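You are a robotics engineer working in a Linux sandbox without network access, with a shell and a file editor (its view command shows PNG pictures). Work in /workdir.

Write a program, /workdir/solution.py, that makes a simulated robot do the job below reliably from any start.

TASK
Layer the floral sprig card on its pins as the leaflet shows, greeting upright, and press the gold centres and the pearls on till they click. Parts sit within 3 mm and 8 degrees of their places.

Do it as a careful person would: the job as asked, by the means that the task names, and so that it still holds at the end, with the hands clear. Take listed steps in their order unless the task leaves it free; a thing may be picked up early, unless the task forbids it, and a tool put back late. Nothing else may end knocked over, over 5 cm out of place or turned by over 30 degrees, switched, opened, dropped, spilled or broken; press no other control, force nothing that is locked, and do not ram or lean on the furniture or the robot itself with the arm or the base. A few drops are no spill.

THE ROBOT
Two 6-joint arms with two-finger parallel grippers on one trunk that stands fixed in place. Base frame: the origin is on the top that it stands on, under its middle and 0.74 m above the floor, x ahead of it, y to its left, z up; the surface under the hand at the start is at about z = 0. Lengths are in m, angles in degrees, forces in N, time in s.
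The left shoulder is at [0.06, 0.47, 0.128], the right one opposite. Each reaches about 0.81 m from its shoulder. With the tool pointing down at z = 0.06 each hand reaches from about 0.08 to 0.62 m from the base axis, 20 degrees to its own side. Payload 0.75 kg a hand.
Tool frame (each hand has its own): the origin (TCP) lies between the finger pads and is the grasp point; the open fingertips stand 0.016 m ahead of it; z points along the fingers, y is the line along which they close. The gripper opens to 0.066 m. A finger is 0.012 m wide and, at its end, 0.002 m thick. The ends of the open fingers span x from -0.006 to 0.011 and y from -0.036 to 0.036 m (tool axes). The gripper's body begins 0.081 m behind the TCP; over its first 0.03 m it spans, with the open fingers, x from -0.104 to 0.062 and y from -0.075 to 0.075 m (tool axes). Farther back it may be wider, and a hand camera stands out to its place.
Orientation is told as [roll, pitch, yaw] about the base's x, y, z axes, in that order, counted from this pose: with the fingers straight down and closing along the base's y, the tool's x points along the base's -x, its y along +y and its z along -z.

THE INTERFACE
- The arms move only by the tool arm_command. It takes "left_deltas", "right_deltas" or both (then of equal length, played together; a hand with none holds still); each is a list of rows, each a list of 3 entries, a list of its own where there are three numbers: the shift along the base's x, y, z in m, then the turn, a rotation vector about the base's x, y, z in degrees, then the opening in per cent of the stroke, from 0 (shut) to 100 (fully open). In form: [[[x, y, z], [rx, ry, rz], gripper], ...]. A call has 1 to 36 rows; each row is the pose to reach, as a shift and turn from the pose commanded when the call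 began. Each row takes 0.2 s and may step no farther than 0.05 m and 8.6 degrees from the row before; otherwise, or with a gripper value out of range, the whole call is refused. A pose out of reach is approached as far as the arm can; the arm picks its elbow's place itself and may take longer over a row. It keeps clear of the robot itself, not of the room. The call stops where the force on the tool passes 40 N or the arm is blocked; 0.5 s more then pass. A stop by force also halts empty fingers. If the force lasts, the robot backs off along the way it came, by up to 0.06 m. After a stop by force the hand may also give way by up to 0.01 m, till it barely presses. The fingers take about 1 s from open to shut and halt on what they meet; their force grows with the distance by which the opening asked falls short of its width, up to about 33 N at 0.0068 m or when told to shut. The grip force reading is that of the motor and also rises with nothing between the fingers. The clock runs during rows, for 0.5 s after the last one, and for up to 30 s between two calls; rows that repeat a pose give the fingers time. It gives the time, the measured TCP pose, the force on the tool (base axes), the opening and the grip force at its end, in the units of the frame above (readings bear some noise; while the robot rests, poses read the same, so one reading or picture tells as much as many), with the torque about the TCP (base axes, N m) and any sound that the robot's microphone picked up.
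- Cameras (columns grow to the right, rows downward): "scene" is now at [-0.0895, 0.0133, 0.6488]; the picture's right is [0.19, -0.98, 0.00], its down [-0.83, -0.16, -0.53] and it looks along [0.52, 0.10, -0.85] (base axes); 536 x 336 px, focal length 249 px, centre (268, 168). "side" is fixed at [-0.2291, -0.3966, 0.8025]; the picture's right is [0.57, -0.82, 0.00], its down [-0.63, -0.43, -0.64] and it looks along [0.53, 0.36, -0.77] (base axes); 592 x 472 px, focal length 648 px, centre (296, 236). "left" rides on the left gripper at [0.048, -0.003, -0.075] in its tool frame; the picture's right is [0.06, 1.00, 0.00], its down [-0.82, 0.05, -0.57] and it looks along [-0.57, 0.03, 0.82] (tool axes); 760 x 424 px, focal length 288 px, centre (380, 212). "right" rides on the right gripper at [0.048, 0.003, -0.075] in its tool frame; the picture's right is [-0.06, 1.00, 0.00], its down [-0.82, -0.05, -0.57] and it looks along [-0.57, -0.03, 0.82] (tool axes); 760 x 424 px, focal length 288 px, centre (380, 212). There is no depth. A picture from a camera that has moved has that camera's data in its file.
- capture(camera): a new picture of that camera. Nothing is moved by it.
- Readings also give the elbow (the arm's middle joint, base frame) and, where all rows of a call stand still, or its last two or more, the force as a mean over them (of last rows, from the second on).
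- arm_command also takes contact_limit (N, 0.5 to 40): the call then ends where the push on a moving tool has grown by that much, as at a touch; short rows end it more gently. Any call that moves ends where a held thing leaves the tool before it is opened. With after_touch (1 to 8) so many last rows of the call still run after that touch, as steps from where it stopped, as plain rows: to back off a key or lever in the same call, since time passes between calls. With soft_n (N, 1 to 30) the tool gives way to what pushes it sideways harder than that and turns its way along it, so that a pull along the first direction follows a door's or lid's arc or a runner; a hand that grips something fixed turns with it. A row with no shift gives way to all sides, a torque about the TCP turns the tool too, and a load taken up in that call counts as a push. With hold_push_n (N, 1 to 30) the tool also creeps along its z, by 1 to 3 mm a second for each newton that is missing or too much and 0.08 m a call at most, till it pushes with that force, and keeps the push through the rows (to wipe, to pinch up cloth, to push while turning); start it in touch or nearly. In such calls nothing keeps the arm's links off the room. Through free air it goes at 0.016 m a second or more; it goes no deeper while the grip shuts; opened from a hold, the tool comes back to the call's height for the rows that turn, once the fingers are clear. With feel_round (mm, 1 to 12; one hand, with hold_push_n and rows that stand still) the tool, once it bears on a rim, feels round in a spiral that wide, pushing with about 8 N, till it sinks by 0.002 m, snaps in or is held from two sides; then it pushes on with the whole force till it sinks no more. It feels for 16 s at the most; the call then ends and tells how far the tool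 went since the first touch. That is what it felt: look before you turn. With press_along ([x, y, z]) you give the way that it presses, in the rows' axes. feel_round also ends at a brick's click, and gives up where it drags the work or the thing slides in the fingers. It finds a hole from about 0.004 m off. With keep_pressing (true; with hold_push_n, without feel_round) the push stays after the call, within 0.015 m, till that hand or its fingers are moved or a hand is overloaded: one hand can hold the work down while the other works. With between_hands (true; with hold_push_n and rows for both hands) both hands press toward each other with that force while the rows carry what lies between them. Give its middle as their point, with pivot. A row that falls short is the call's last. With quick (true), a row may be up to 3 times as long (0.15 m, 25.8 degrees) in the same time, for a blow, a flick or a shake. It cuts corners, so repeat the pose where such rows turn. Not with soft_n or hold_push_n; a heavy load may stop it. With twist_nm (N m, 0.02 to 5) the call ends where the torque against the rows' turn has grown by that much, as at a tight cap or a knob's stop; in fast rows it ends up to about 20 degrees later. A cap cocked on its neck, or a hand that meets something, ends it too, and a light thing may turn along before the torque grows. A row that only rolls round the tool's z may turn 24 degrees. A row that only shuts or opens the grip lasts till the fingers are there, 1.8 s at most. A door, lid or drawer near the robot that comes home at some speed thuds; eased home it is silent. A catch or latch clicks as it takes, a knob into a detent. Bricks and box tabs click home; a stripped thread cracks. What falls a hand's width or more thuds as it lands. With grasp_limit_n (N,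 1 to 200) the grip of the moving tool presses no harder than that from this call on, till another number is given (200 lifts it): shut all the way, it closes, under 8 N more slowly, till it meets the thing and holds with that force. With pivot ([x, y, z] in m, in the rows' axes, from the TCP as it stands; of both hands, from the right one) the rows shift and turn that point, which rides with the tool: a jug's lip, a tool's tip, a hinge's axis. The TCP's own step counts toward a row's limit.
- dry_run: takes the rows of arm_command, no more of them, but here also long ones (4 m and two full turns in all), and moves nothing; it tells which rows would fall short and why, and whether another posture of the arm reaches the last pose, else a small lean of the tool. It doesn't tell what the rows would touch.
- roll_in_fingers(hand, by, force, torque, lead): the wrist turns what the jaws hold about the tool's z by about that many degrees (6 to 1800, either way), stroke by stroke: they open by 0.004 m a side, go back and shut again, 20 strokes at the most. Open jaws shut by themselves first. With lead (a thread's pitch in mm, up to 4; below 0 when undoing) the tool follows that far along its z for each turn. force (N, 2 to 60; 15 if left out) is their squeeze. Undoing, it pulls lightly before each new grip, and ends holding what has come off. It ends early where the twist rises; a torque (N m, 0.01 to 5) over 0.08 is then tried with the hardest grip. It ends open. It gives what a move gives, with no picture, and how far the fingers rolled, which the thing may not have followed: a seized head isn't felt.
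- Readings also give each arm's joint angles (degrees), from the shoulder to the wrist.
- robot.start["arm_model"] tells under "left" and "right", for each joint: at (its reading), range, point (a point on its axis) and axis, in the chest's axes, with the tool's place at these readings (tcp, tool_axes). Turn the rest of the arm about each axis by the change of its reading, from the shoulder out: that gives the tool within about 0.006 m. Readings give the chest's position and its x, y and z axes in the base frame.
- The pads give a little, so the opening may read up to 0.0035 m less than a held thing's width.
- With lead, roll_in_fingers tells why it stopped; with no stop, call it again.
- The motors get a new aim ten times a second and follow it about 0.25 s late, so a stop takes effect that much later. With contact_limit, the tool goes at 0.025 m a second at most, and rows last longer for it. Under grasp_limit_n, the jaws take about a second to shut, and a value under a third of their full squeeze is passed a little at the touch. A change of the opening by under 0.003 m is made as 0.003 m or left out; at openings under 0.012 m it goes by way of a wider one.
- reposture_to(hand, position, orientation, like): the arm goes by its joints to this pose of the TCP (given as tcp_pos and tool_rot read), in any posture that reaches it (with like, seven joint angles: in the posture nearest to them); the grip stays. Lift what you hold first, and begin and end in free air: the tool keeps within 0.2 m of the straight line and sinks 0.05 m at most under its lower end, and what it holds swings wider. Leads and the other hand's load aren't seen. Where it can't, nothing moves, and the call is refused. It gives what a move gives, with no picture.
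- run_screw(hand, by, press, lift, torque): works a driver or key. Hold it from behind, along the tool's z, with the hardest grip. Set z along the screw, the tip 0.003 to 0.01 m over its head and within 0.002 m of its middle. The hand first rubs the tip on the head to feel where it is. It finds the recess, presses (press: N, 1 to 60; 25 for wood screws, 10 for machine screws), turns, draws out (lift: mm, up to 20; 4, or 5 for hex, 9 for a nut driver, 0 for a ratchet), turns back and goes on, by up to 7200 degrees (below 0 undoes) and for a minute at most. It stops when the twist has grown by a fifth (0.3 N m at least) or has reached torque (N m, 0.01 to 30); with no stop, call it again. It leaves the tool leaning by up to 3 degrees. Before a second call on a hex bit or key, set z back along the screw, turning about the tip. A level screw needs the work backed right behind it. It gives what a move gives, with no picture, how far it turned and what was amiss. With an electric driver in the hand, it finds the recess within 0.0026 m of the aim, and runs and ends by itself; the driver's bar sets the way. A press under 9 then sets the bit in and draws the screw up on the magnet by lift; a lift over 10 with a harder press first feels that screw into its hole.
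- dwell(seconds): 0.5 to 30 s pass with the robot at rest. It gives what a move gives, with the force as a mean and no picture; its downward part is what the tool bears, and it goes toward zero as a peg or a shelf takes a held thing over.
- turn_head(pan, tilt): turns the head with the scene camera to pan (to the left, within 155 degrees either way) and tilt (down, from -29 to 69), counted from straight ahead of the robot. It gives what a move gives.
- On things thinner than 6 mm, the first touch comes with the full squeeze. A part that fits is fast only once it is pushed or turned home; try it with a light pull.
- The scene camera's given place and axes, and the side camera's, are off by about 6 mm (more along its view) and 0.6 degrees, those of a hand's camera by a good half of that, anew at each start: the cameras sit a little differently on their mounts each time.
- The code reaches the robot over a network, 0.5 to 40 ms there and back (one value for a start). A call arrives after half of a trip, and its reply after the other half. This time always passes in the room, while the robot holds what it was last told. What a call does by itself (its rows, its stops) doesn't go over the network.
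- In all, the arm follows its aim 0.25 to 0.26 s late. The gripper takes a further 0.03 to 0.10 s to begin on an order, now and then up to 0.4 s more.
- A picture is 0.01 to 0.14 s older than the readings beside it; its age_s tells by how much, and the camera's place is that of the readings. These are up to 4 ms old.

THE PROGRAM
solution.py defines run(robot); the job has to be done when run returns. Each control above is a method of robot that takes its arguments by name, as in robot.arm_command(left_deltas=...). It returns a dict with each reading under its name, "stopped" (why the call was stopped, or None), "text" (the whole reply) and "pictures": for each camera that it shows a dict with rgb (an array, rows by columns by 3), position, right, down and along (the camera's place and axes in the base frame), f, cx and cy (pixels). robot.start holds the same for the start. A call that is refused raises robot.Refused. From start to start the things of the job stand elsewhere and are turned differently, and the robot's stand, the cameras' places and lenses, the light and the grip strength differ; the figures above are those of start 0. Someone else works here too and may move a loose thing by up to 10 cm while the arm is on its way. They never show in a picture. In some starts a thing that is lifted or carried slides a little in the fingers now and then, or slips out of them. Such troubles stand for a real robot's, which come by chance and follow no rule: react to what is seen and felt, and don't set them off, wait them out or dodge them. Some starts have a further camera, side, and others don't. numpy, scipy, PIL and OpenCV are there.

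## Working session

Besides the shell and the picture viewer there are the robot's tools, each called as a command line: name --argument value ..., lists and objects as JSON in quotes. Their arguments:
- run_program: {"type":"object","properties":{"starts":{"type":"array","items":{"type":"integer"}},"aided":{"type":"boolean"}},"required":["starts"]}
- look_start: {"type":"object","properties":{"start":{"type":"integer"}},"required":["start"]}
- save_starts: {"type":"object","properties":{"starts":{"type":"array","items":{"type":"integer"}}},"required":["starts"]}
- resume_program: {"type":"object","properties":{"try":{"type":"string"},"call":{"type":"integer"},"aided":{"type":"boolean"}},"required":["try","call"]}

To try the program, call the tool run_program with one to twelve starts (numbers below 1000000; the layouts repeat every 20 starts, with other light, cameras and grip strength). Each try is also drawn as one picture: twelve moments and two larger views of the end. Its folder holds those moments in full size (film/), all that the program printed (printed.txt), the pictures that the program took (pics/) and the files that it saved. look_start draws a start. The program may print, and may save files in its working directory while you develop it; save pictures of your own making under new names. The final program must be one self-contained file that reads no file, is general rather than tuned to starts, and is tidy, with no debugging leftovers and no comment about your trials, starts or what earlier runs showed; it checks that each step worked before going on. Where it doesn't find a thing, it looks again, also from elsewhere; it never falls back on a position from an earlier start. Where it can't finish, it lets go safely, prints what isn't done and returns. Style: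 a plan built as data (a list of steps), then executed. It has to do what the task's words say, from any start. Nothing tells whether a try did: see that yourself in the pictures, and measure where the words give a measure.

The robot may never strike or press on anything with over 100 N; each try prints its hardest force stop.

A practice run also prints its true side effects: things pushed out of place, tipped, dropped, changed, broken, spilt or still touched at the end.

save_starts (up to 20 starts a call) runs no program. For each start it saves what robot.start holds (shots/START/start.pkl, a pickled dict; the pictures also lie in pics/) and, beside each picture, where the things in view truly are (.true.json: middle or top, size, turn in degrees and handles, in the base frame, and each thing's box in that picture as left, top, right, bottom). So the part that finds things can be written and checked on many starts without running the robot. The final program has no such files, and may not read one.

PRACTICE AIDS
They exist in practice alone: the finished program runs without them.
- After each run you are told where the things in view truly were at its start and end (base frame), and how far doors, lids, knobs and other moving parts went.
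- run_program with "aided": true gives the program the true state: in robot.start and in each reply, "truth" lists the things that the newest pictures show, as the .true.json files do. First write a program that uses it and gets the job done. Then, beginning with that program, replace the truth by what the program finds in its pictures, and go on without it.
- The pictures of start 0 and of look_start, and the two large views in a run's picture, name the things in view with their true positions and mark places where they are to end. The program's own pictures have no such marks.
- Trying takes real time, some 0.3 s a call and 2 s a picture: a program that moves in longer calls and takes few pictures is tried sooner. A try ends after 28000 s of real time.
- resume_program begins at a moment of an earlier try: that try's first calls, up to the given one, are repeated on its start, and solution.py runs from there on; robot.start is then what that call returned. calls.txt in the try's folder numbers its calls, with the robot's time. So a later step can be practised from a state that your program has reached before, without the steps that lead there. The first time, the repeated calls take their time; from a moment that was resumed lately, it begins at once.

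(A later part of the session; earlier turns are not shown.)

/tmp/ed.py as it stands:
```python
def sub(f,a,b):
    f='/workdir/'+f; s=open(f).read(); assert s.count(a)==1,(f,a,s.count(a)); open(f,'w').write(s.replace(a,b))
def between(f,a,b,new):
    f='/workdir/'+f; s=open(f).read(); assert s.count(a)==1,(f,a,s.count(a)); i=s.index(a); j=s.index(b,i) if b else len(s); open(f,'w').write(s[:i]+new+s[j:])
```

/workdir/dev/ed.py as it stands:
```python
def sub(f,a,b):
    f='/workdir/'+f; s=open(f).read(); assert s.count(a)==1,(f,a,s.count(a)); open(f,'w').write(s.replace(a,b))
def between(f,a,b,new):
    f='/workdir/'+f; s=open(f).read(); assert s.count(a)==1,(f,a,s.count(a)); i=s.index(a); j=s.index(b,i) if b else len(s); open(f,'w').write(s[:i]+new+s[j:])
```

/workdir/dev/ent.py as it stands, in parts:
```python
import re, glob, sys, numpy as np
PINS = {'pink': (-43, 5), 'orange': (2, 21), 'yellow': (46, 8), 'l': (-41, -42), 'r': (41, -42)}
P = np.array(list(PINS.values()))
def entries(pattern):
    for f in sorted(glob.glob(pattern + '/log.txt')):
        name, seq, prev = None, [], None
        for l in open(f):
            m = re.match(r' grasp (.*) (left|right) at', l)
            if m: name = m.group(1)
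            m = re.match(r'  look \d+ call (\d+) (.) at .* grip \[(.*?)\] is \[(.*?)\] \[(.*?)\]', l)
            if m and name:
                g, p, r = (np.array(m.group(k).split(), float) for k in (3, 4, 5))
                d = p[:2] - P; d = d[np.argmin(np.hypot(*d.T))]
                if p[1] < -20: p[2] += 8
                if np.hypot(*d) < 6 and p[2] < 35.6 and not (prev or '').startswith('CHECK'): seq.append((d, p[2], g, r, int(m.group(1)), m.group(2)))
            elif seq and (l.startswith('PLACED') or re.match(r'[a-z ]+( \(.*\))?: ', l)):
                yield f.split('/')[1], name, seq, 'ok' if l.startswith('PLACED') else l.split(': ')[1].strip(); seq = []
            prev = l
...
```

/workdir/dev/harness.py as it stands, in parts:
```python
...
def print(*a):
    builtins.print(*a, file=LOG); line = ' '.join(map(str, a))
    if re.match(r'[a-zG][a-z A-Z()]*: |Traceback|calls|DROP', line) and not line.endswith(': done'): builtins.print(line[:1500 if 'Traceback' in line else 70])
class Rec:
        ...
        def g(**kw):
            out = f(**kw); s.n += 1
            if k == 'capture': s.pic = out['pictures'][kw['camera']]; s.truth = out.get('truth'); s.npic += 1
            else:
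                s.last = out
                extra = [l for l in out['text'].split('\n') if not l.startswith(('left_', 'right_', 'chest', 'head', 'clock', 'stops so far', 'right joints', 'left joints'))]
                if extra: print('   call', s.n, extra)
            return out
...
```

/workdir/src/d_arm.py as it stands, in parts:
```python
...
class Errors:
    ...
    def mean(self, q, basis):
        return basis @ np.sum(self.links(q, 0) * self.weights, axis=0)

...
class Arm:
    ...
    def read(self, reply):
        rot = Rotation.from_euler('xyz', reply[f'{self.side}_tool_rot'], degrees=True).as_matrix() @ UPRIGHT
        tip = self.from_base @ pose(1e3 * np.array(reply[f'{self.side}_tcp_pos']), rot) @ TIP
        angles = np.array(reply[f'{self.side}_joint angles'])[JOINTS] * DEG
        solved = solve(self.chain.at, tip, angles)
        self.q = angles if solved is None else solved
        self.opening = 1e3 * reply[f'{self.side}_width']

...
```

```bash
cd /workdir; python3 - <<'E'
exec(open('/tmp/ed.py').read())
sub('dev/ent.py',"'yellow': (46, 8)}","'yellow': (46, 8), 'l': (-41, -42), 'r': (41, -42)}")
sub('dev/ent.py',"if np.hypot(*d) < 6 and p[2] < 35 and","if p[1] < -20: p[2] += 8\n                if np.hypot(*d) < 6 and p[2] < 35.6 and")
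E
cat > /tmp/e8.py <<'E'
import sys; sys.path.insert(0,'/workdir/dev')
from ent import *
for pat in sys.argv[1:]:
  rows=list(entries(pat)); print('=====',pat)
  for kind in ('leaves','large (pink|orange)','large yellow','small','centre','pearl'):
    R=[r for r in rows if re.match(kind,r[1])]
    if not R: continue
    d=np.array([r[2][0][0]*(1 if r[2][0][5]=='r' else [-1,1]) for r in R])
    print(kind,len(R),'bad',sum(r[3]!='ok' for r in R),'first z',np.percentile([r[2][0][1] for r in R],[10,50,90]).round(1),'off mean',d.mean(0).round(2),'sd',d.std(0).round(2),'r pct',np.percentile(np.hypot(*d.T),[50,90,97,100]).round(1))
    for run,name,seq,out in R:
        if out!='ok' and pat==sys.argv[-1]: print('   ',run[:3], run[9:], name[:7], seq[0][5], seq[0][4],' '.join(f'({d[0]:.1f},{d[1]:.1f},{z:.1f}|{g[2]-seq[0][2][2]:.1f})' for d, z, g, *_ in seq[:5]), out[:22])
E
python3 /tmp/e8.py 'runs/06[15]_*' 'runs/067_*' | cut -c1-190
```

```text
===== runs/06[15]_*
leaves 73 bad 1 first z [30.5 32.2 34.1] off mean [ 0.35 -0.29] sd [0.33 0.25] r pct [0.6 0.8 1.1 1.3]
large (pink|orange) 50 bad 4 first z [30.  32.  33.3] off mean [ 0.07 -0.08] sd [0.47 0.27] r pct [0.3 0.8 1.4 1.7]
large yellow 23 bad 0 first z [31.  32.3 32.7] off mean [ 0.11 -0.13] sd [0.23 0.17] r pct [0.3 0.5 0.5 0.5]
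small 70 bad 1 first z [31.  32.6 33.4] off mean [ 0.19 -0.09] sd [0.27 0.29] r pct [0.4 0.7 0.8 1. ]
centre 36 bad 0 first z [31.6 33.  34. ] off mean [ 0.15 -0.13] sd [0.26 0.19] r pct [0.4 0.6 0.6 0.9]
pearl 24 bad 0 first z [32.5 33.6 34.7] off mean [ 0.25 -0.15] sd [0.31 0.22] r pct [0.3 0.8 0.9 1. ]
===== runs/067_*
leaves 36 bad 0 first z [30.6 32.4 33.7] off mean [ 0.12 -0.22] sd [0.36 0.23] r pct [0.5 0.6 0.7 0.8]
large (pink|orange) 25 bad 1 first z [30.2 32.  32.7] off mean [-0.09  0.04] sd [0.49 0.3 ] r pct [0.3 1.  1.1 1.2]
    067 416 large o r 268 (-0.8,-0.3,32.5|0.0) it missed its pins
large yellow 13 bad 1 first z [31.4 32.1 32.7] off mean [-0.16  0.06] sd [0.52 0.25] r pct [0.3 0.9 1.2 1.4]
    067 415 large y r 304 (-0.9,0.4,32.9|0.0) it missed its pins
small 39 bad 3 first z [31.2 32.7 33.9] off mean [ 0.13 -0.05] sd [0.47 0.32] r pct [0.5 0.9 1.3 1.4]
    067 409 small p r 368 (-0.8,-0.2,33.5|0.0) it missed its pins
    067 412 small o r 371 (-0.6,0.6,33.9|0.0) it missed its pins
    067 413 small y r 405 (1.4,-0.2,34.0|0.0) it missed its pins
centre 37 bad 1 first z [30.9 32.7 33.8] off mean [ 0.12 -0.11] sd [0.36 0.18] r pct [0.4 0.7 0.8 1. ]
    067 413 centre  l 722 (1.0,0.1,33.6|0.0) it missed its pins
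pearl 29 bad 5 first z [31.4 33.2 34.6] off mean [-0.06 -0.08] sd [0.46 0.3 ] r pct [0.3 0.9 1.3 1.4]
    067 411 pearl 1 l 726 (0.5,-0.7,33.8|0.0) it missed its pins
    067 416 pearl 1 l 915 (0.7,-0.3,34.6|0.0) it missed its pins
    067 416 pearl 1 l 937 (1.4,0.3,35.1|0.0) it missed its pins
    067 416 pearl 1 l 959 (0.7,1.0,35.2|0.0) (1.2,1.2,35.0|0.2) it missed its pins
    067 417 pearl 2 l 804 (-0.9,-0.2,32.4|0.0) it missed its pins
```

```bash
cd /workdir; awk '/step 2[89] |step 25 /{f=1} f' runs/067_start416/log.txt | awk '/grasp pearl/{n++} n>=2' | grep -v CHECKPOINT | cut -c1-215 | head -120
```

```text
 grasp pearl 1 left at [-79.8 -65.5   9. ] yaw -101 lean 18 width 11.8
   examine pearl 1 False 0 0 moved [0. 0. 0.] to [-79.8 -65.5   9. ] [-0.   0.  -0.8]
  look 194 call 872 l at [-79. -65.  49.] innov [0.87 0.69 1.19] hits 710 / 920
   examine pearl 1 False 0 0 moved [0. 0. 0.] to [-79.8 -65.5   9. ] [-0.   0.  -0.8]
pearl (right pin): it is not where it was
  TROUBLE truth [([-121.0, -56.0, 15.0], 11.0, 0, [0.009, 0.021])]
  look 195 call 875 l at [-111.  -84.   79.] innov [-0.45 -0.57  0.61] hits 1001 / 1486
  look 196 call 877 l at [-56. -51.  78.] innov [-0.1   0.21 -0.28] hits 1049 / 1377
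   locate pearl 1 [-80. -66.] False truth [([-121.0, -56.0, 15.0], 11.0, 0, [0.009, 0.021])] cpu 5
  look 197 call 879 l at [-153.  -63.   79.] innov [ 0.   -0.08  0.19] hits 1022 / 1484
  look 198 call 881 l at [-92. -46.  79.] innov [ 0.03  0.13 -0.61] hits 1101 / 1478
   locate pearl 1 [-120.  -55.] False truth [([-121.0, -56.0, 15.0], 11.0, 0, [0.009, 0.021])] cpu 5
  look 199 call 883 l at [-81. -47. 132.] innov [-0.73  0.23 -0.06] hits 815 / 924
  look 200 call 885 l at [-155.  -65.   79.] innov [0.01 0.08 0.15] hits 1046 / 1499
  look 201 call 887 l at [-92. -50.  79.] innov [-0.05  0.11  0.1 ] hits 1103 / 1459
   locate pearl 1 [-121.  -56.] True [-121.3  -55.4   10.2] up [ 0.13 -0.03  0.99] yaw 2 (1, 3) truth [([-121.0, -56.0, 15.0], 11.0, 0, [0.009, 0.021])] cpu 6
 grasp pearl 1 left at [-121.3  -55.4   10.2] yaw -178 lean 0 width 11.8
  look 202 call 889 l at [-119.  -55.   48.] innov [-0.03  0.    0.03] hits 927 / 1225
   examine pearl 1 True 68 68 moved [ 0.  0. -0.] to [-121.1  -55.3   10.3] [0.8 3.9 0.9]
  look 203 call 892 l at [-121.  -56.   18.] innov [0.4  0.08 0.19] hits 420 / 497
  settle False xy [0.3 1. ] z [-4.5  0.3] rot [ 0.3 -0.5  0. ] F [-5. -2.  2.]
  settle False xy [1.  1.2] z [0.3 0.7] rot [0.3 0.  0.2] F [-2. -1.  0.]
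  settle True xy [1.2 0.2] z [0.7 0.6] rot [ 0.4 -0.2  0.2] F [ 4.  1. -1.]
  squeezed (20, 5.300000000000001) opening 11.2 pinch 16.4
  settle True xy [0.  1.9 0.8] z [8.  5.1 1.7] rot [-0.3  0.7  0.1] F [ 6.  2. -4.]
  look 204 call 901 l at [-120.  -57.   39.] innov [-0.13  0.06 -0.3 ] hits 271 / 326 grip [-0.31 -0.03  2.42] is [-120.08  -56.68   36.78] [1.1 3.8 1.1] 23 35
  look 205 call 903 l at [ 40. -42.  37.] innov [-0.19  0.16  1.25] hits 584 / 691 grip [-0.14 -0.02  2.45] is [ 39.69 -42.16  34.82] [-0.6 -0.1 79.8] 34 35
  settle True xy [2.5 1.2 0.2] z [-2.8  1.6 -0.3] rot [0.1 0.5 0.2] F [20.  5. -1.]
  look 206 call 906 l at [ 42. -42.  34.] innov [-0.03 -0.2  -0.64] hits 566 / 673 grip [-0.13 -0.06  2.45] is [ 42.26 -42.13  31.64] [-1.7 -0.3 79.8] 34 35
  settle False xy [0.4 0.5 1.1 0.4 0.6 0.4 0.4] z [-0.  -0.4  0.7 -0.2 -1.  -1.3  1.6] rot [0.3 0.9 0.2] F [-5. -1.  2.]
  look 207 call 913 l at [ 42. -42.  32.] innov [ 0.17  0.18 -0.12] hits 555 / 655 grip [-0.13 -0.07  2.45] is [ 42.17 -41.96  29.89] [-1.9 -0.2 79.8] 34 35
  settle True xy [0.3] z [0.1] rot [0.2 1.4 0.2] F [-5. -1.  2.]
  look 208 call 915 l at [ 42. -42.  29.] innov [ 0.   -0.26  0.1 ] hits 555 / 637 grip [-0.12 -0.07  2.44] is [ 41.74 -42.33  26.56] [-2.  -0.4 79.7] 33 34
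pearl (right pin): it missed its pins
  TROUBLE truth [([41.0, -43.0, 32.0], 90.0, 4, [0.025, 0.038])]
  look 209 call 916 l at [ 41. -43.  29.] innov [-0.14 -0.1  -0.14] hits 555 / 641 grip [-0.13 -0.07  2.4 ] is [ 41.6  -42.43  26.46] [-2.1 -0.9 79.6] 33 35
  settle True xy [0.  0.5 0.3 0.7 0.4 0.4] z [15.1 12.7 10.1  8.6  5.6  2.2] rot [-0.2  0.8  0. ] F [ 4.  1. -6.]
  look 210 call 926 l at [ 41. -41.  36.] innov [-0.5   0.48  0.16] hits 714 / 784 grip [-0.11 -0.05  2.44] is [ 40.8  -41.38  33.73] [  0.8   0.1 -99.9] 35 35
  settle True xy [1.4 1.1 0.1 1.1 0.9 1.  0.5] z [-1.7  2.6 -1.9  1.7 -0.6 -0.9 -1.1] rot [ 0.4  0.6 -0.1] F [ 2. -0. -3.]
  look 211 call 933 l at [ 43. -42.  35.] innov [-0.04 -0.11 -0.03] hits 678 / 763 grip [-0.11 -0.01  2.46] is [ 42.62 -41.62  33.03] [   1.8    0.1 -100.1] 34 35
  settle True xy [0.4 0.6 0.3] z [-1.  -1.3  0.6] rot [0.3 0.9 0.2] F [-5. -2.  0.]
  look 212 call 937 l at [ 42. -42.  30.] innov [ 0.05 -0.12 -0.35] hits 611 / 693 grip [-0.11 -0.    2.44] is [ 42.4  -41.73  27.06] [   1.4    0.7 -100.1] 33 35
pearl (right pin): it missed its pins
  TROUBLE truth [([42.0, -42.0, 33.0], -89.0, 4, [0.026, 0.039])]
  look 213 call 938 l at [ 42. -42.  29.] innov [-0.05 -0.   -0.08] hits 609 / 689 grip [-0.06  0.01  2.47] is [ 42.37 -41.68  26.96] [   1.6    1.5 -100.1] 33 35
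  settle True xy [0.  1.  0.7 0.5 0.4 0.6] z [14.6 13.8 13.1  9.1  5.3  1. ] rot [-0.2  1.  -0. ] F [13.  3. -5.]
  look 214 call 947 l at [ 42. -41.  40.] innov [-0.42  0.31  0.14] hits 610 / 777 grip [-0.01 -0.01  2.53] is [ 41.6  -41.43  37.06] [-0.1  0.4  0.1] 35 35
  settle True xy [0.7 0.7 1.7 0.5] z [-5.1  2.  -0.7 -0.7] rot [ 0.2 -1.  -0.1] F [10.  3. -1.]
  look 215 call 951 l at [ 42. -41.  35.] innov [ 0.11  0.07 -0.12] hits 610 / 757 grip [-0.   -0.02  2.57] is [ 42.29 -41.49  32.59] [-0.2  0.8  0.1] 35 35
  settle True xy [0.4 0.3 0.4 0.4 0.9 0.6 0.1] z [-0.6 -1.4  0.2  0.5  0.2  0.2  0.2] rot [ 0.1 -1.6 -0. ] F [-10.  -2.  -1.]
  look 216 call 959 l at [ 42. -41.  30.] innov [-0.06 -0.   -0.11] hits 558 / 698 grip [-0.05 -0.01  2.69] is [ 41.72 -40.96  27.21] [-0.2  2.8 -0.1] 33 35
  look 217 call 961 l at [ 42. -41.  30.] innov [0.07 0.02 0.04] hits 566 / 697 grip [-0.03  0.    2.94] is [ 42.16 -40.82  27.01] [-0.2  5.1 -0. ] 33 35
pearl (right pin): it missed its pins
  TROUBLE truth [([42.0, -41.0, 33.0], 11.0, 4, [0.027, 0.04])]
  look 218 call 962 l at [ 42. -41.  30.] innov [-0.11 -0.01  0.01] hits 555 / 702 grip [-0.04 -0.01  3.11] is [ 42.07 -40.85  26.85] [ 0.   6.1 -0. ] 34 37
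  settle True xy [0.  0.4 0.5 1.  1.8 0.4 0.7] z [14.  13.7 12.5  7.3  5.8  3.7  0.1] rot [-0.2  1.1 -0. ] F [10.  2. -4.]
  look 219 call 972 l at [ 10. 105.  20.] innov [ 0.44 -0.1   0.16] hits 176 / 260 grip [-0.14  0.03  3.29] is [ 10.18 104.89  17.14] [ 0.3  0.3 44.8] 36 37
  settle True xy [0.3 2.2 0.9] z [-6.8 -1.  -0.3] rot [ 0.3 -0.4  0.2] F [5. 2. 4.]
  settle True xy [0.  1.6 1.9 0.5] z [6.  5.2 4.4 0.4] rot [-0.2  0.3  0. ] F [17.  9. -3.]
pearl (right pin): it has to be taken anew
  TROUBLE truth [([10.0, 104.0, 23.0], 56.0, 10, [0.016, 0.03])]
  settle True xy [0.  1.  1.  0.8] z [6.  3.7 2.7 0.1] rot [0.1 0.2 0. ] F [14.  7. -3.]
  look 220 call 989 r at [ 39. 120.  78.] innov [ 0.03 -1.01  0.18] hits 692 / 845
  look 221 call 991 r at [-15.  89.  78.] innov [ 0.57  0.22 -0.17] hits 802 / 983
   locate pearl 1 [ 10. 105.] True [ 11.1 104.6   9.3] up [-0.  0.  1.] yaw 2 (0.1, 0.1) truth [([12.0, 105.0, 15.0], 57.0, 0, [0.009, 0.021])] cpu 4
 grasp pearl 1 right at [ 11.1 104.6   9.3] yaw -38 lean 0 width 11.8
  look 222 call 993 r at [ 10. 105.  45.] innov [-0.64  0.14 -0.26] hits 483 / 555
   examine pearl 1 True 70 70 moved [0. 0. 0.] to [ 11.3 105.    9.3] [-0.  -0.   1.9]
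  look 223 call 996 r at [ 11. 105.  15.] innov [-0.15  0.05 -0.05] hits 250 / 330
  settle False xy [0.2 0.6] z [-2.8  1.2] rot [ 0.   0.2 -0.1] F [-1.  0.  4.]
  settle False xy [0.6 1.3] z [ 1.2 -0.2] rot [-0.1  0.  -0.2] F [-12.   6.  -6.]
  settle True xy [1.3 0.6] z [-0.2 -0.6] rot [ 0.   0.4 -0.2] F [-2.  1. -3.]
  squeezed (20, 5.300000000000001) opening 11.1 pinch 18.7
  settle True xy [0.  0.7 0.5 1.8] z [8.  5.5 3.9 1.7] rot [0.2 0.1 0. ] F [-6.  3. -6.]
  look 224 call 1006 r at [ 13. 104.  41.] innov [-0.2  -0.02 -0.1 ] hits 385 / 495 grip [-1.29 -0.14  3.91] is [ 12.35 104.48  37.39] [-1.   0.5  1.9] 23 36
  look 225 call 1008 r at [ 43. -42.  42.] innov [0.13 0.23 0.13] hits 543 / 664 grip [-1.59 -0.06  3.83] is [ 41.19 -40.9   37.84] [-0.2 -0.4 20. ] 32 37
  settle True xy [2.2 1.1 0.4] z [-5.8  0.8  0.9] rot [0.8 1.1 0.2] F [-5.  2. -0.]
  look 226 call 1011 r at [ 41. -43.  35.] innov [-0.05  0.21 -0.12] hits 530 / 641 grip [-1.64 -0.04  3.79] is [ 39.23 -42.45  31.05] [-0.8 -0.4 19.8] 23 38
  settle True xy [0.4 0.5 0.5 0.8 0.1] z [ 0.  -0.5 -0.7 -0.8 -0.9] rot [ 0.2 -0.3  0.4] F [-3.  1. -3.]
  look 227 call 1016 r at [ 42. -43.  36.] innov [ 0.14 -0.25  0.13] hits 541 / 642 grip [-1.66 -0.02  3.75] is [ 39.88 -42.71  32.1 ] [ 0.2  0.5 19.7] 27 37
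  settle True xy [0.5 0.8 0.5 0.3] z [-0.1 -0.5 -0.7 -0.9] rot [0.  0.3 0.1] F [-4.  1. -2.]
  look 228 call 1021 r at [ 42. -43.  29.] innov [-0.01 -0.04  0.  ] hits 514 / 615 grip [-1.62  0.02  3.73] is [ 40.87 -42.38  25.5 ] [ 0.5 -1.  19.9] 28 37
  look 229 call 1023 r at [ 42. -42.  27.] innov [-0.36  0.17 -0.  ] hits 514 / 607 grip [-1.54  0.03  3.63] is [ 40.97 -41.87  23.33] [ 1.  -1.8 19.8] 31 36
  settle True xy [0.  0.7] z [6.  2.4] rot [-0.  -0.1 -0. ] F [-8.  3. -6.]
  look 230 call 1029 r at [ 40. -43.  45.] innov [-0.04  0.22  0.09] hits 832 / 1015
  settle True xy [0.5 0.6] z [-8.9  1.2] rot [ 0.4  1.1 -0. ] F [ 0. -1.  3.]
  push 8 [ 40.92 -41.85  34.46] [ 0.1 -0.   0.1] [-2.5   0.18 13.9 ] False
   call 1034 ['heard: snap']
  push 16 [ 41.   -42.38  33.46] [-0.  -0.   0.1] [-5.21  0.77 22.7 ] True
  push 0 [ 40.48 -42.17  33.75] [0.  0.1 0.2] [-5.81  1.06  0.5 ] True
  settle True xy [0.  0.2 0.4] z [6.  3.4 1. ] rot [-0.2 -0.5  0. ] F [-5.  2. -6.]
PLACED pearl 1 [-0.4  0.2  1.9] -2.6 truth [([41.0, -42.0, 29.0], 89.0, 0, [0.023, 0.035])]
calls 1039 pics 234 real 2550 cpu 99
```

```bash
cd /workdir; ls; ls src dev; wc -l src/*; ls runs | tail -15; cat dev/build.sh
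```

```text
__pycache__
dev
mont.py
pics
runs
shots
solution.py
src
start0
v
dev:
a7.py
all.py
an1.py
an2.py
an3.py
an4.py
an5.py
an6.py
ba.pkl
ba.py
ba2.pkl
ba2.py
base0.py
body.py
build.sh
capfit.py
capfit2.py
col.py
col2.py
col3.py
crops.py
drift.py
drop.py
ed.py
ent.py
fake.py
fing.py
g1.py
g2.py
g3.py
g4.py
g5.py
g6.py
harness.py
id1.py
id2.py
idle.py
kin.py
lay.py
ld.py
lf.py
lib.py
lint.py
m1.py
m2.py
m3.py
m4.py
mon.py
mv.py
off.py
p1.py
p2.py
p3.py
p4.py
p5.py
pearl.py
pins.py
rect.py
res.py
res.sh
resany.py
rl.py
rl0.py
show.py
slides.py
sm.sh
solution_063.py
sq.py
sq2.py
sq3.py
sq4.py
sq5.py
src_v13
t2.py
t3.py
t4.py
t5.py
t6.py
t7.py
t_disc.py
t_gold.py
t_gold2.py
t_gr.py
t_grey.py
t_grey2.py
t_loc.py
t_mask.py
t_off.py
t_pan.py
t_scene.py
t_survey.py
t_top.py
twist.py
vis0.py

src:
a_head.py
b_shapes.py
c_vision.py
d_arm.py
e_bench.py
f_panel.py
g_parts.py
h_plan.py
   106 src/a_head.py
   234 src/b_shapes.py
   356 src/c_vision.py
   401 src/d_arm.py
   326 src/e_bench.py
   109 src/f_panel.py
   410 src/g_parts.py
   144 src/h_plan.py
  2086 total
065_start410
065_start411
066_start410
067_start406
067_start409
067_start410
067_start411
067_start412
067_start413
067_start414
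067_start415
067_start416
067_start417
067_start418
067_start419
#!/bin/bash
# build.sh [main file]: dev build with the harness; with no argument, the final program
cd /workdir
if [ -n "$1" ]; then cat src/[a-z]_*.py dev/harness.py dev/$1 > solution.py; else cat src/[a-z]_*.py > solution.py; fi
python3 -m py_compile solution.py
```

```bash
cd /workdir; cat src/a_head.py src/h_plan.py
```

```text
"""Layers the floral sprig card on its pins and presses the centres and pearls on.

Lengths are in mm and angles in radians. Poses are 4 x 4 matrices in the card's
frame: x to the card's right, y to its top, z up from the table. A hand's pose is
that of the point between its fingertips, with the tool's axes.
"""
from collections import defaultdict
from contextlib import suppress
from copy import copy
from dataclasses import dataclass, replace
from itertools import product

import cv2
import numpy as np
from scipy.spatial import cKDTree
from scipy.spatial.transform import Rotation

DEG = np.pi / 180


class Trouble(Exception):
    """A step did not work out."""


class OutOfReach(Trouble):
    """The way of a hand leaves its arm's reach."""


# ---------------------------------------------------------------- geometry

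def pose(p=(0, 0, 0), rot=np.eye(3)):
    out = np.eye(4)
    out[:3, :3], out[:3, 3] = rot, p
    return out


def turn(x=0.0, y=0.0, z=0.0):
    return Rotation.from_rotvec([x, y, z]).as_matrix()


def inverse(t):
    return pose(-t[:3, :3].T @ t[:3, 3], t[:3, :3].T)


def apply(t, points):
    return np.asarray(points, float) @ t[:3, :3].T + t[:3, 3]


def nudged(t, twist):
    """The pose shifted by twist[:3] and turned about its origin by twist[3:]."""
    return pose(t[:3, 3] + twist[:3], turn(*twist[3:]) @ t[:3, :3])


def difference(a, b):
    """The twist that takes pose b to pose a."""
    return np.r_[a[:3, 3] - b[:3, 3], Rotation.from_matrix(a[:3, :3] @ b[:3, :3].T).as_rotvec()]


def raised(t, height):
    return pose(t[:3, 3] + [0, 0, height], t[:3, :3])


def heading(t):
    return np.arctan2(t[1, 0] - t[0, 1], t[0, 0] + t[1, 1])


def wrapped(angle, period=2 * np.pi):
    return (angle + period / 2) % period - period / 2


def unit(v):
    return v / (np.linalg.norm(v, axis=-1, keepdims=True) + 1e-12)


def ramp(x, start, end):
    return np.clip((x - start) / (end - start), 0, 1)


def spread(xy, z, lean, yaw):
    """Covariance of a pose from its standard deviations in mm and degrees."""
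    return np.diag(np.square([xy, xy, z, lean * DEG, lean * DEG, yaw * DEG]))


def turned_doubt(doubt, rot):
    both = np.kron(np.eye(2), rot)
    return both @ doubt @ both.T


def circle(radius, angles):
    return radius * np.c_[np.cos(angles), np.sin(angles)]


def at_height(points, z):
    return np.c_[points, np.broadcast_to(z, len(points))]


def along_edges(corners, spacing, closed=True):
    """Points along a polygon's edges, and the edges' directions there."""
    ends = np.roll(corners, -1, axis=0)
    points, ways = [], []
    for a, b in list(zip(corners, ends))[:None if closed else -1]:
        count = max(1, round(np.linalg.norm(b - a) / spacing))
        points.append(a + (np.arange(count)[:, None] + 0.5) / count * (b - a))
        ways.append(np.tile(unit(b - a), (count, 1)))
    return np.vstack(points), np.vstack(ways)



# ---------------------------------------------------------------- the plan

@dataclass
class Step:
    action: object
    part: str
    hold: Hold
    pins: tuple
    seat: float         # height of the part's underside when it is home
    angle: float = 0    # degrees
    thing: Thing = None
    misses: int = 0     # how often the part has missed its pins
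    presses: int = 0    # how often it was pressed in vain
    grasps: tuple = ()  # the hand's poses in which it has been grasped

    @property
    def top(self):
        return max(PINS[pin][2] for pin in self.pins)

    def target(self, thing):
        middle = np.mean([PINS[pin] for pin in self.pins], axis=0) - thing.shape.holes.mean(axis=0)
        return pose((*middle[:2], self.seat), turn(z=self.angle * DEG))

    def release(self, thing):
        """The thing's pose when it is let go."""
        return raised(self.target(thing), self.top - self.hold.depth - self.seat)

    def tried(self, hand):
        """How many of the earlier grasps were much like this one."""
        return sum(np.linalg.norm((hand - old)[:3, 3]) < 6 and abs(hand[:3, 1] @ old[:3, 1]) > 0.96 for old in self.grasps)

    def __str__(self):
        return 'review of ' * (self.action is straighten) + self.part + f' ({self.pins[0]} pin)' * (len(self.pins) == 1)


# The force limit holds from the first touch only if the fingers are told to shut all the way.
# The limp blossoms yield to any force, so the fingers must stop short on them.
STEM = Hold((0, 180), height=-1.5, force=7, give=0.8, play=6)
LEAVES = Hold((0,), height=-1.5, force=6, give=0.5, play=5, shifts=(0, 17, -17))
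LEAF_TIP = replace(LEAVES, yaws=(180,), give=3, squeeze=2, shifts=(30.5,), leans=(0,))
LARGE = Hold((-18, 18), height=3.5, force=7, give=6.5, play=4, soft=True)
LIMP = replace(LARGE, force=12, give=8, squeeze=5)
SMALL = Hold((-18, 18), height=3.3, force=6, give=6.5, play=3.5, depth=6, soft=True)
BANNER = Hold((0, 180), height=-0.5, force=8, give=1.2, play=4, shifts=(0, 10, -10))
CENTRE = Hold((0,), height=5, force=20, give=5.5, play=2, depth=4.5, squeeze=6.5)
PEARL = replace(CENTRE, height=3)

FLOWERS = [
    Step(lay, 'leaves', LEAVES, ('pink',), 19.4, 108),
    Step(lay, 'leaves', LEAVES, ('orange',), 19.4, 82),
    Step(lay, 'leaves', LEAVES, ('yellow',), 19.4, 64.6),
    Step(lay, 'large pink', LIMP, ('pink',), 21.9, 0),
    Step(lay, 'large orange', LIMP, ('orange',), 21.9, 18),
    Step(lay, 'large yellow', LARGE, ('yellow',), 21.9, 36),
    Step(lay, 'small pink', SMALL, ('pink',), 25.6, 36),
    Step(lay, 'small orange', SMALL, ('orange',), 25.6, 54),
    Step(lay, 'small yellow', SMALL, ('yellow',), 25.6, 0),
]
REVIEW = [replace(step, action=straighten, hold=LEAF_TIP if step.hold is LEAVES else step.hold)
          for step in sorted(FLOWERS, key=lambda step: PINS[step.pins[0]])]
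PLAN = [
    Step(lay_panel, 'panel', None, tuple(PINS), 14.3),
    Step(lay, 'stem', STEM, ('pink', 'orange', 'yellow'), 16.3),
    *FLOWERS,
    *REVIEW,
    Step(press_on, 'centre', CENTRE, ('pink',), 29.3),
    Step(press_on, 'centre', CENTRE, ('orange',), 29.3),
    Step(press_on, 'centre', CENTRE, ('yellow',), 29.3),
    Step(lay, 'banner', BANNER, ('left', 'right'), 16.3),
    Step(press_on, 'pearl', PEARL, ('left',), 21.3),
    Step(press_on, 'pearl', PEARL, ('right',), 21.3),
]
TRIES = 15


def part_for(bench, step):
    """Of the parts that fit the step, the one on its pin for a review, else the loose one farthest from the robot."""
    parts = [thing for thing in bench.parts() if thing.name.startswith(step.part)]
    if step.action is straighten:
        return min(parts, key=lambda thing: np.linalg.norm((thing.pose - step.target(thing))[:2, 3]))
    loose = [thing for thing in parts if not thing.placed]
    return max(loose, key=lambda thing: -np.inf if thing.pose is None else thing.pose[1, 3])


def regroup(bench, arm):
    """Takes the hand back from the work, and sees what it still holds."""
    thing, arm.adrift = arm.held, True
    if thing and not (arm.opening > 0.3 if thing is bench.panel else still_held(arm, bench.look(arm, touched=True))):
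        arm.held = None
        thing.lose((arm.hand @ arm.grip)[:3, 3])
    if arm.hand[2, 3] < CRUISE - 15:
        if not arm.held:
            arm.fingers(arm.opening + 9)
        if arm.held or arm.hand[2, 2] < -0.9:
            arm.lift(max(6, 44 - arm.hand[2, 3]))
        else:
            arm.travel(arm.hand @ pose((0, 0, -30)), speed=10)


def carry_out(bench, step):
    lost = 0
    for attempt in range(TRIES):
        try:
            step.thing = step.thing or part_for(bench, step)
            if step.thing.pose is None and not bench.search(step.thing):
                lost += 1
                raise Trouble('it was not found')
            return step.action(bench, step, step.thing)
        except Trouble as trouble:
            print(f'{step}: {trouble}')
            if lost > 1:
                break
            for arm in bench.arms.values():
                with suppress(Trouble):
                    regroup(bench, arm)
                    if isinstance(trouble, OutOfReach) and not arm.held:
                        bench.park(arm)
    raise Trouble(f'{step} failed {attempt + 1} times')


def leave(bench):
    """Sets down what is still held where it was taken from, and takes the hands away."""
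    for arm in bench.arms.values():
        with suppress(Trouble):
            if arm.held:
                arm.carry(raised(arm.origin, 6))
                let_go(arm)
        with suppress(Trouble):
            bench.park(arm)


def run(robot):
    bench, steps = Bench(robot), [replace(step) for step in PLAN]
    try:
        bench.get_ready()
        while steps:
            carry_out(bench, steps[0])
            print(f'{steps.pop(0)}: done')
    except Trouble as trouble:
        print(f'Gave up: {trouble}. Not done: {", ".join(map(str, steps))}.')
    finally:
        leave(bench)
```

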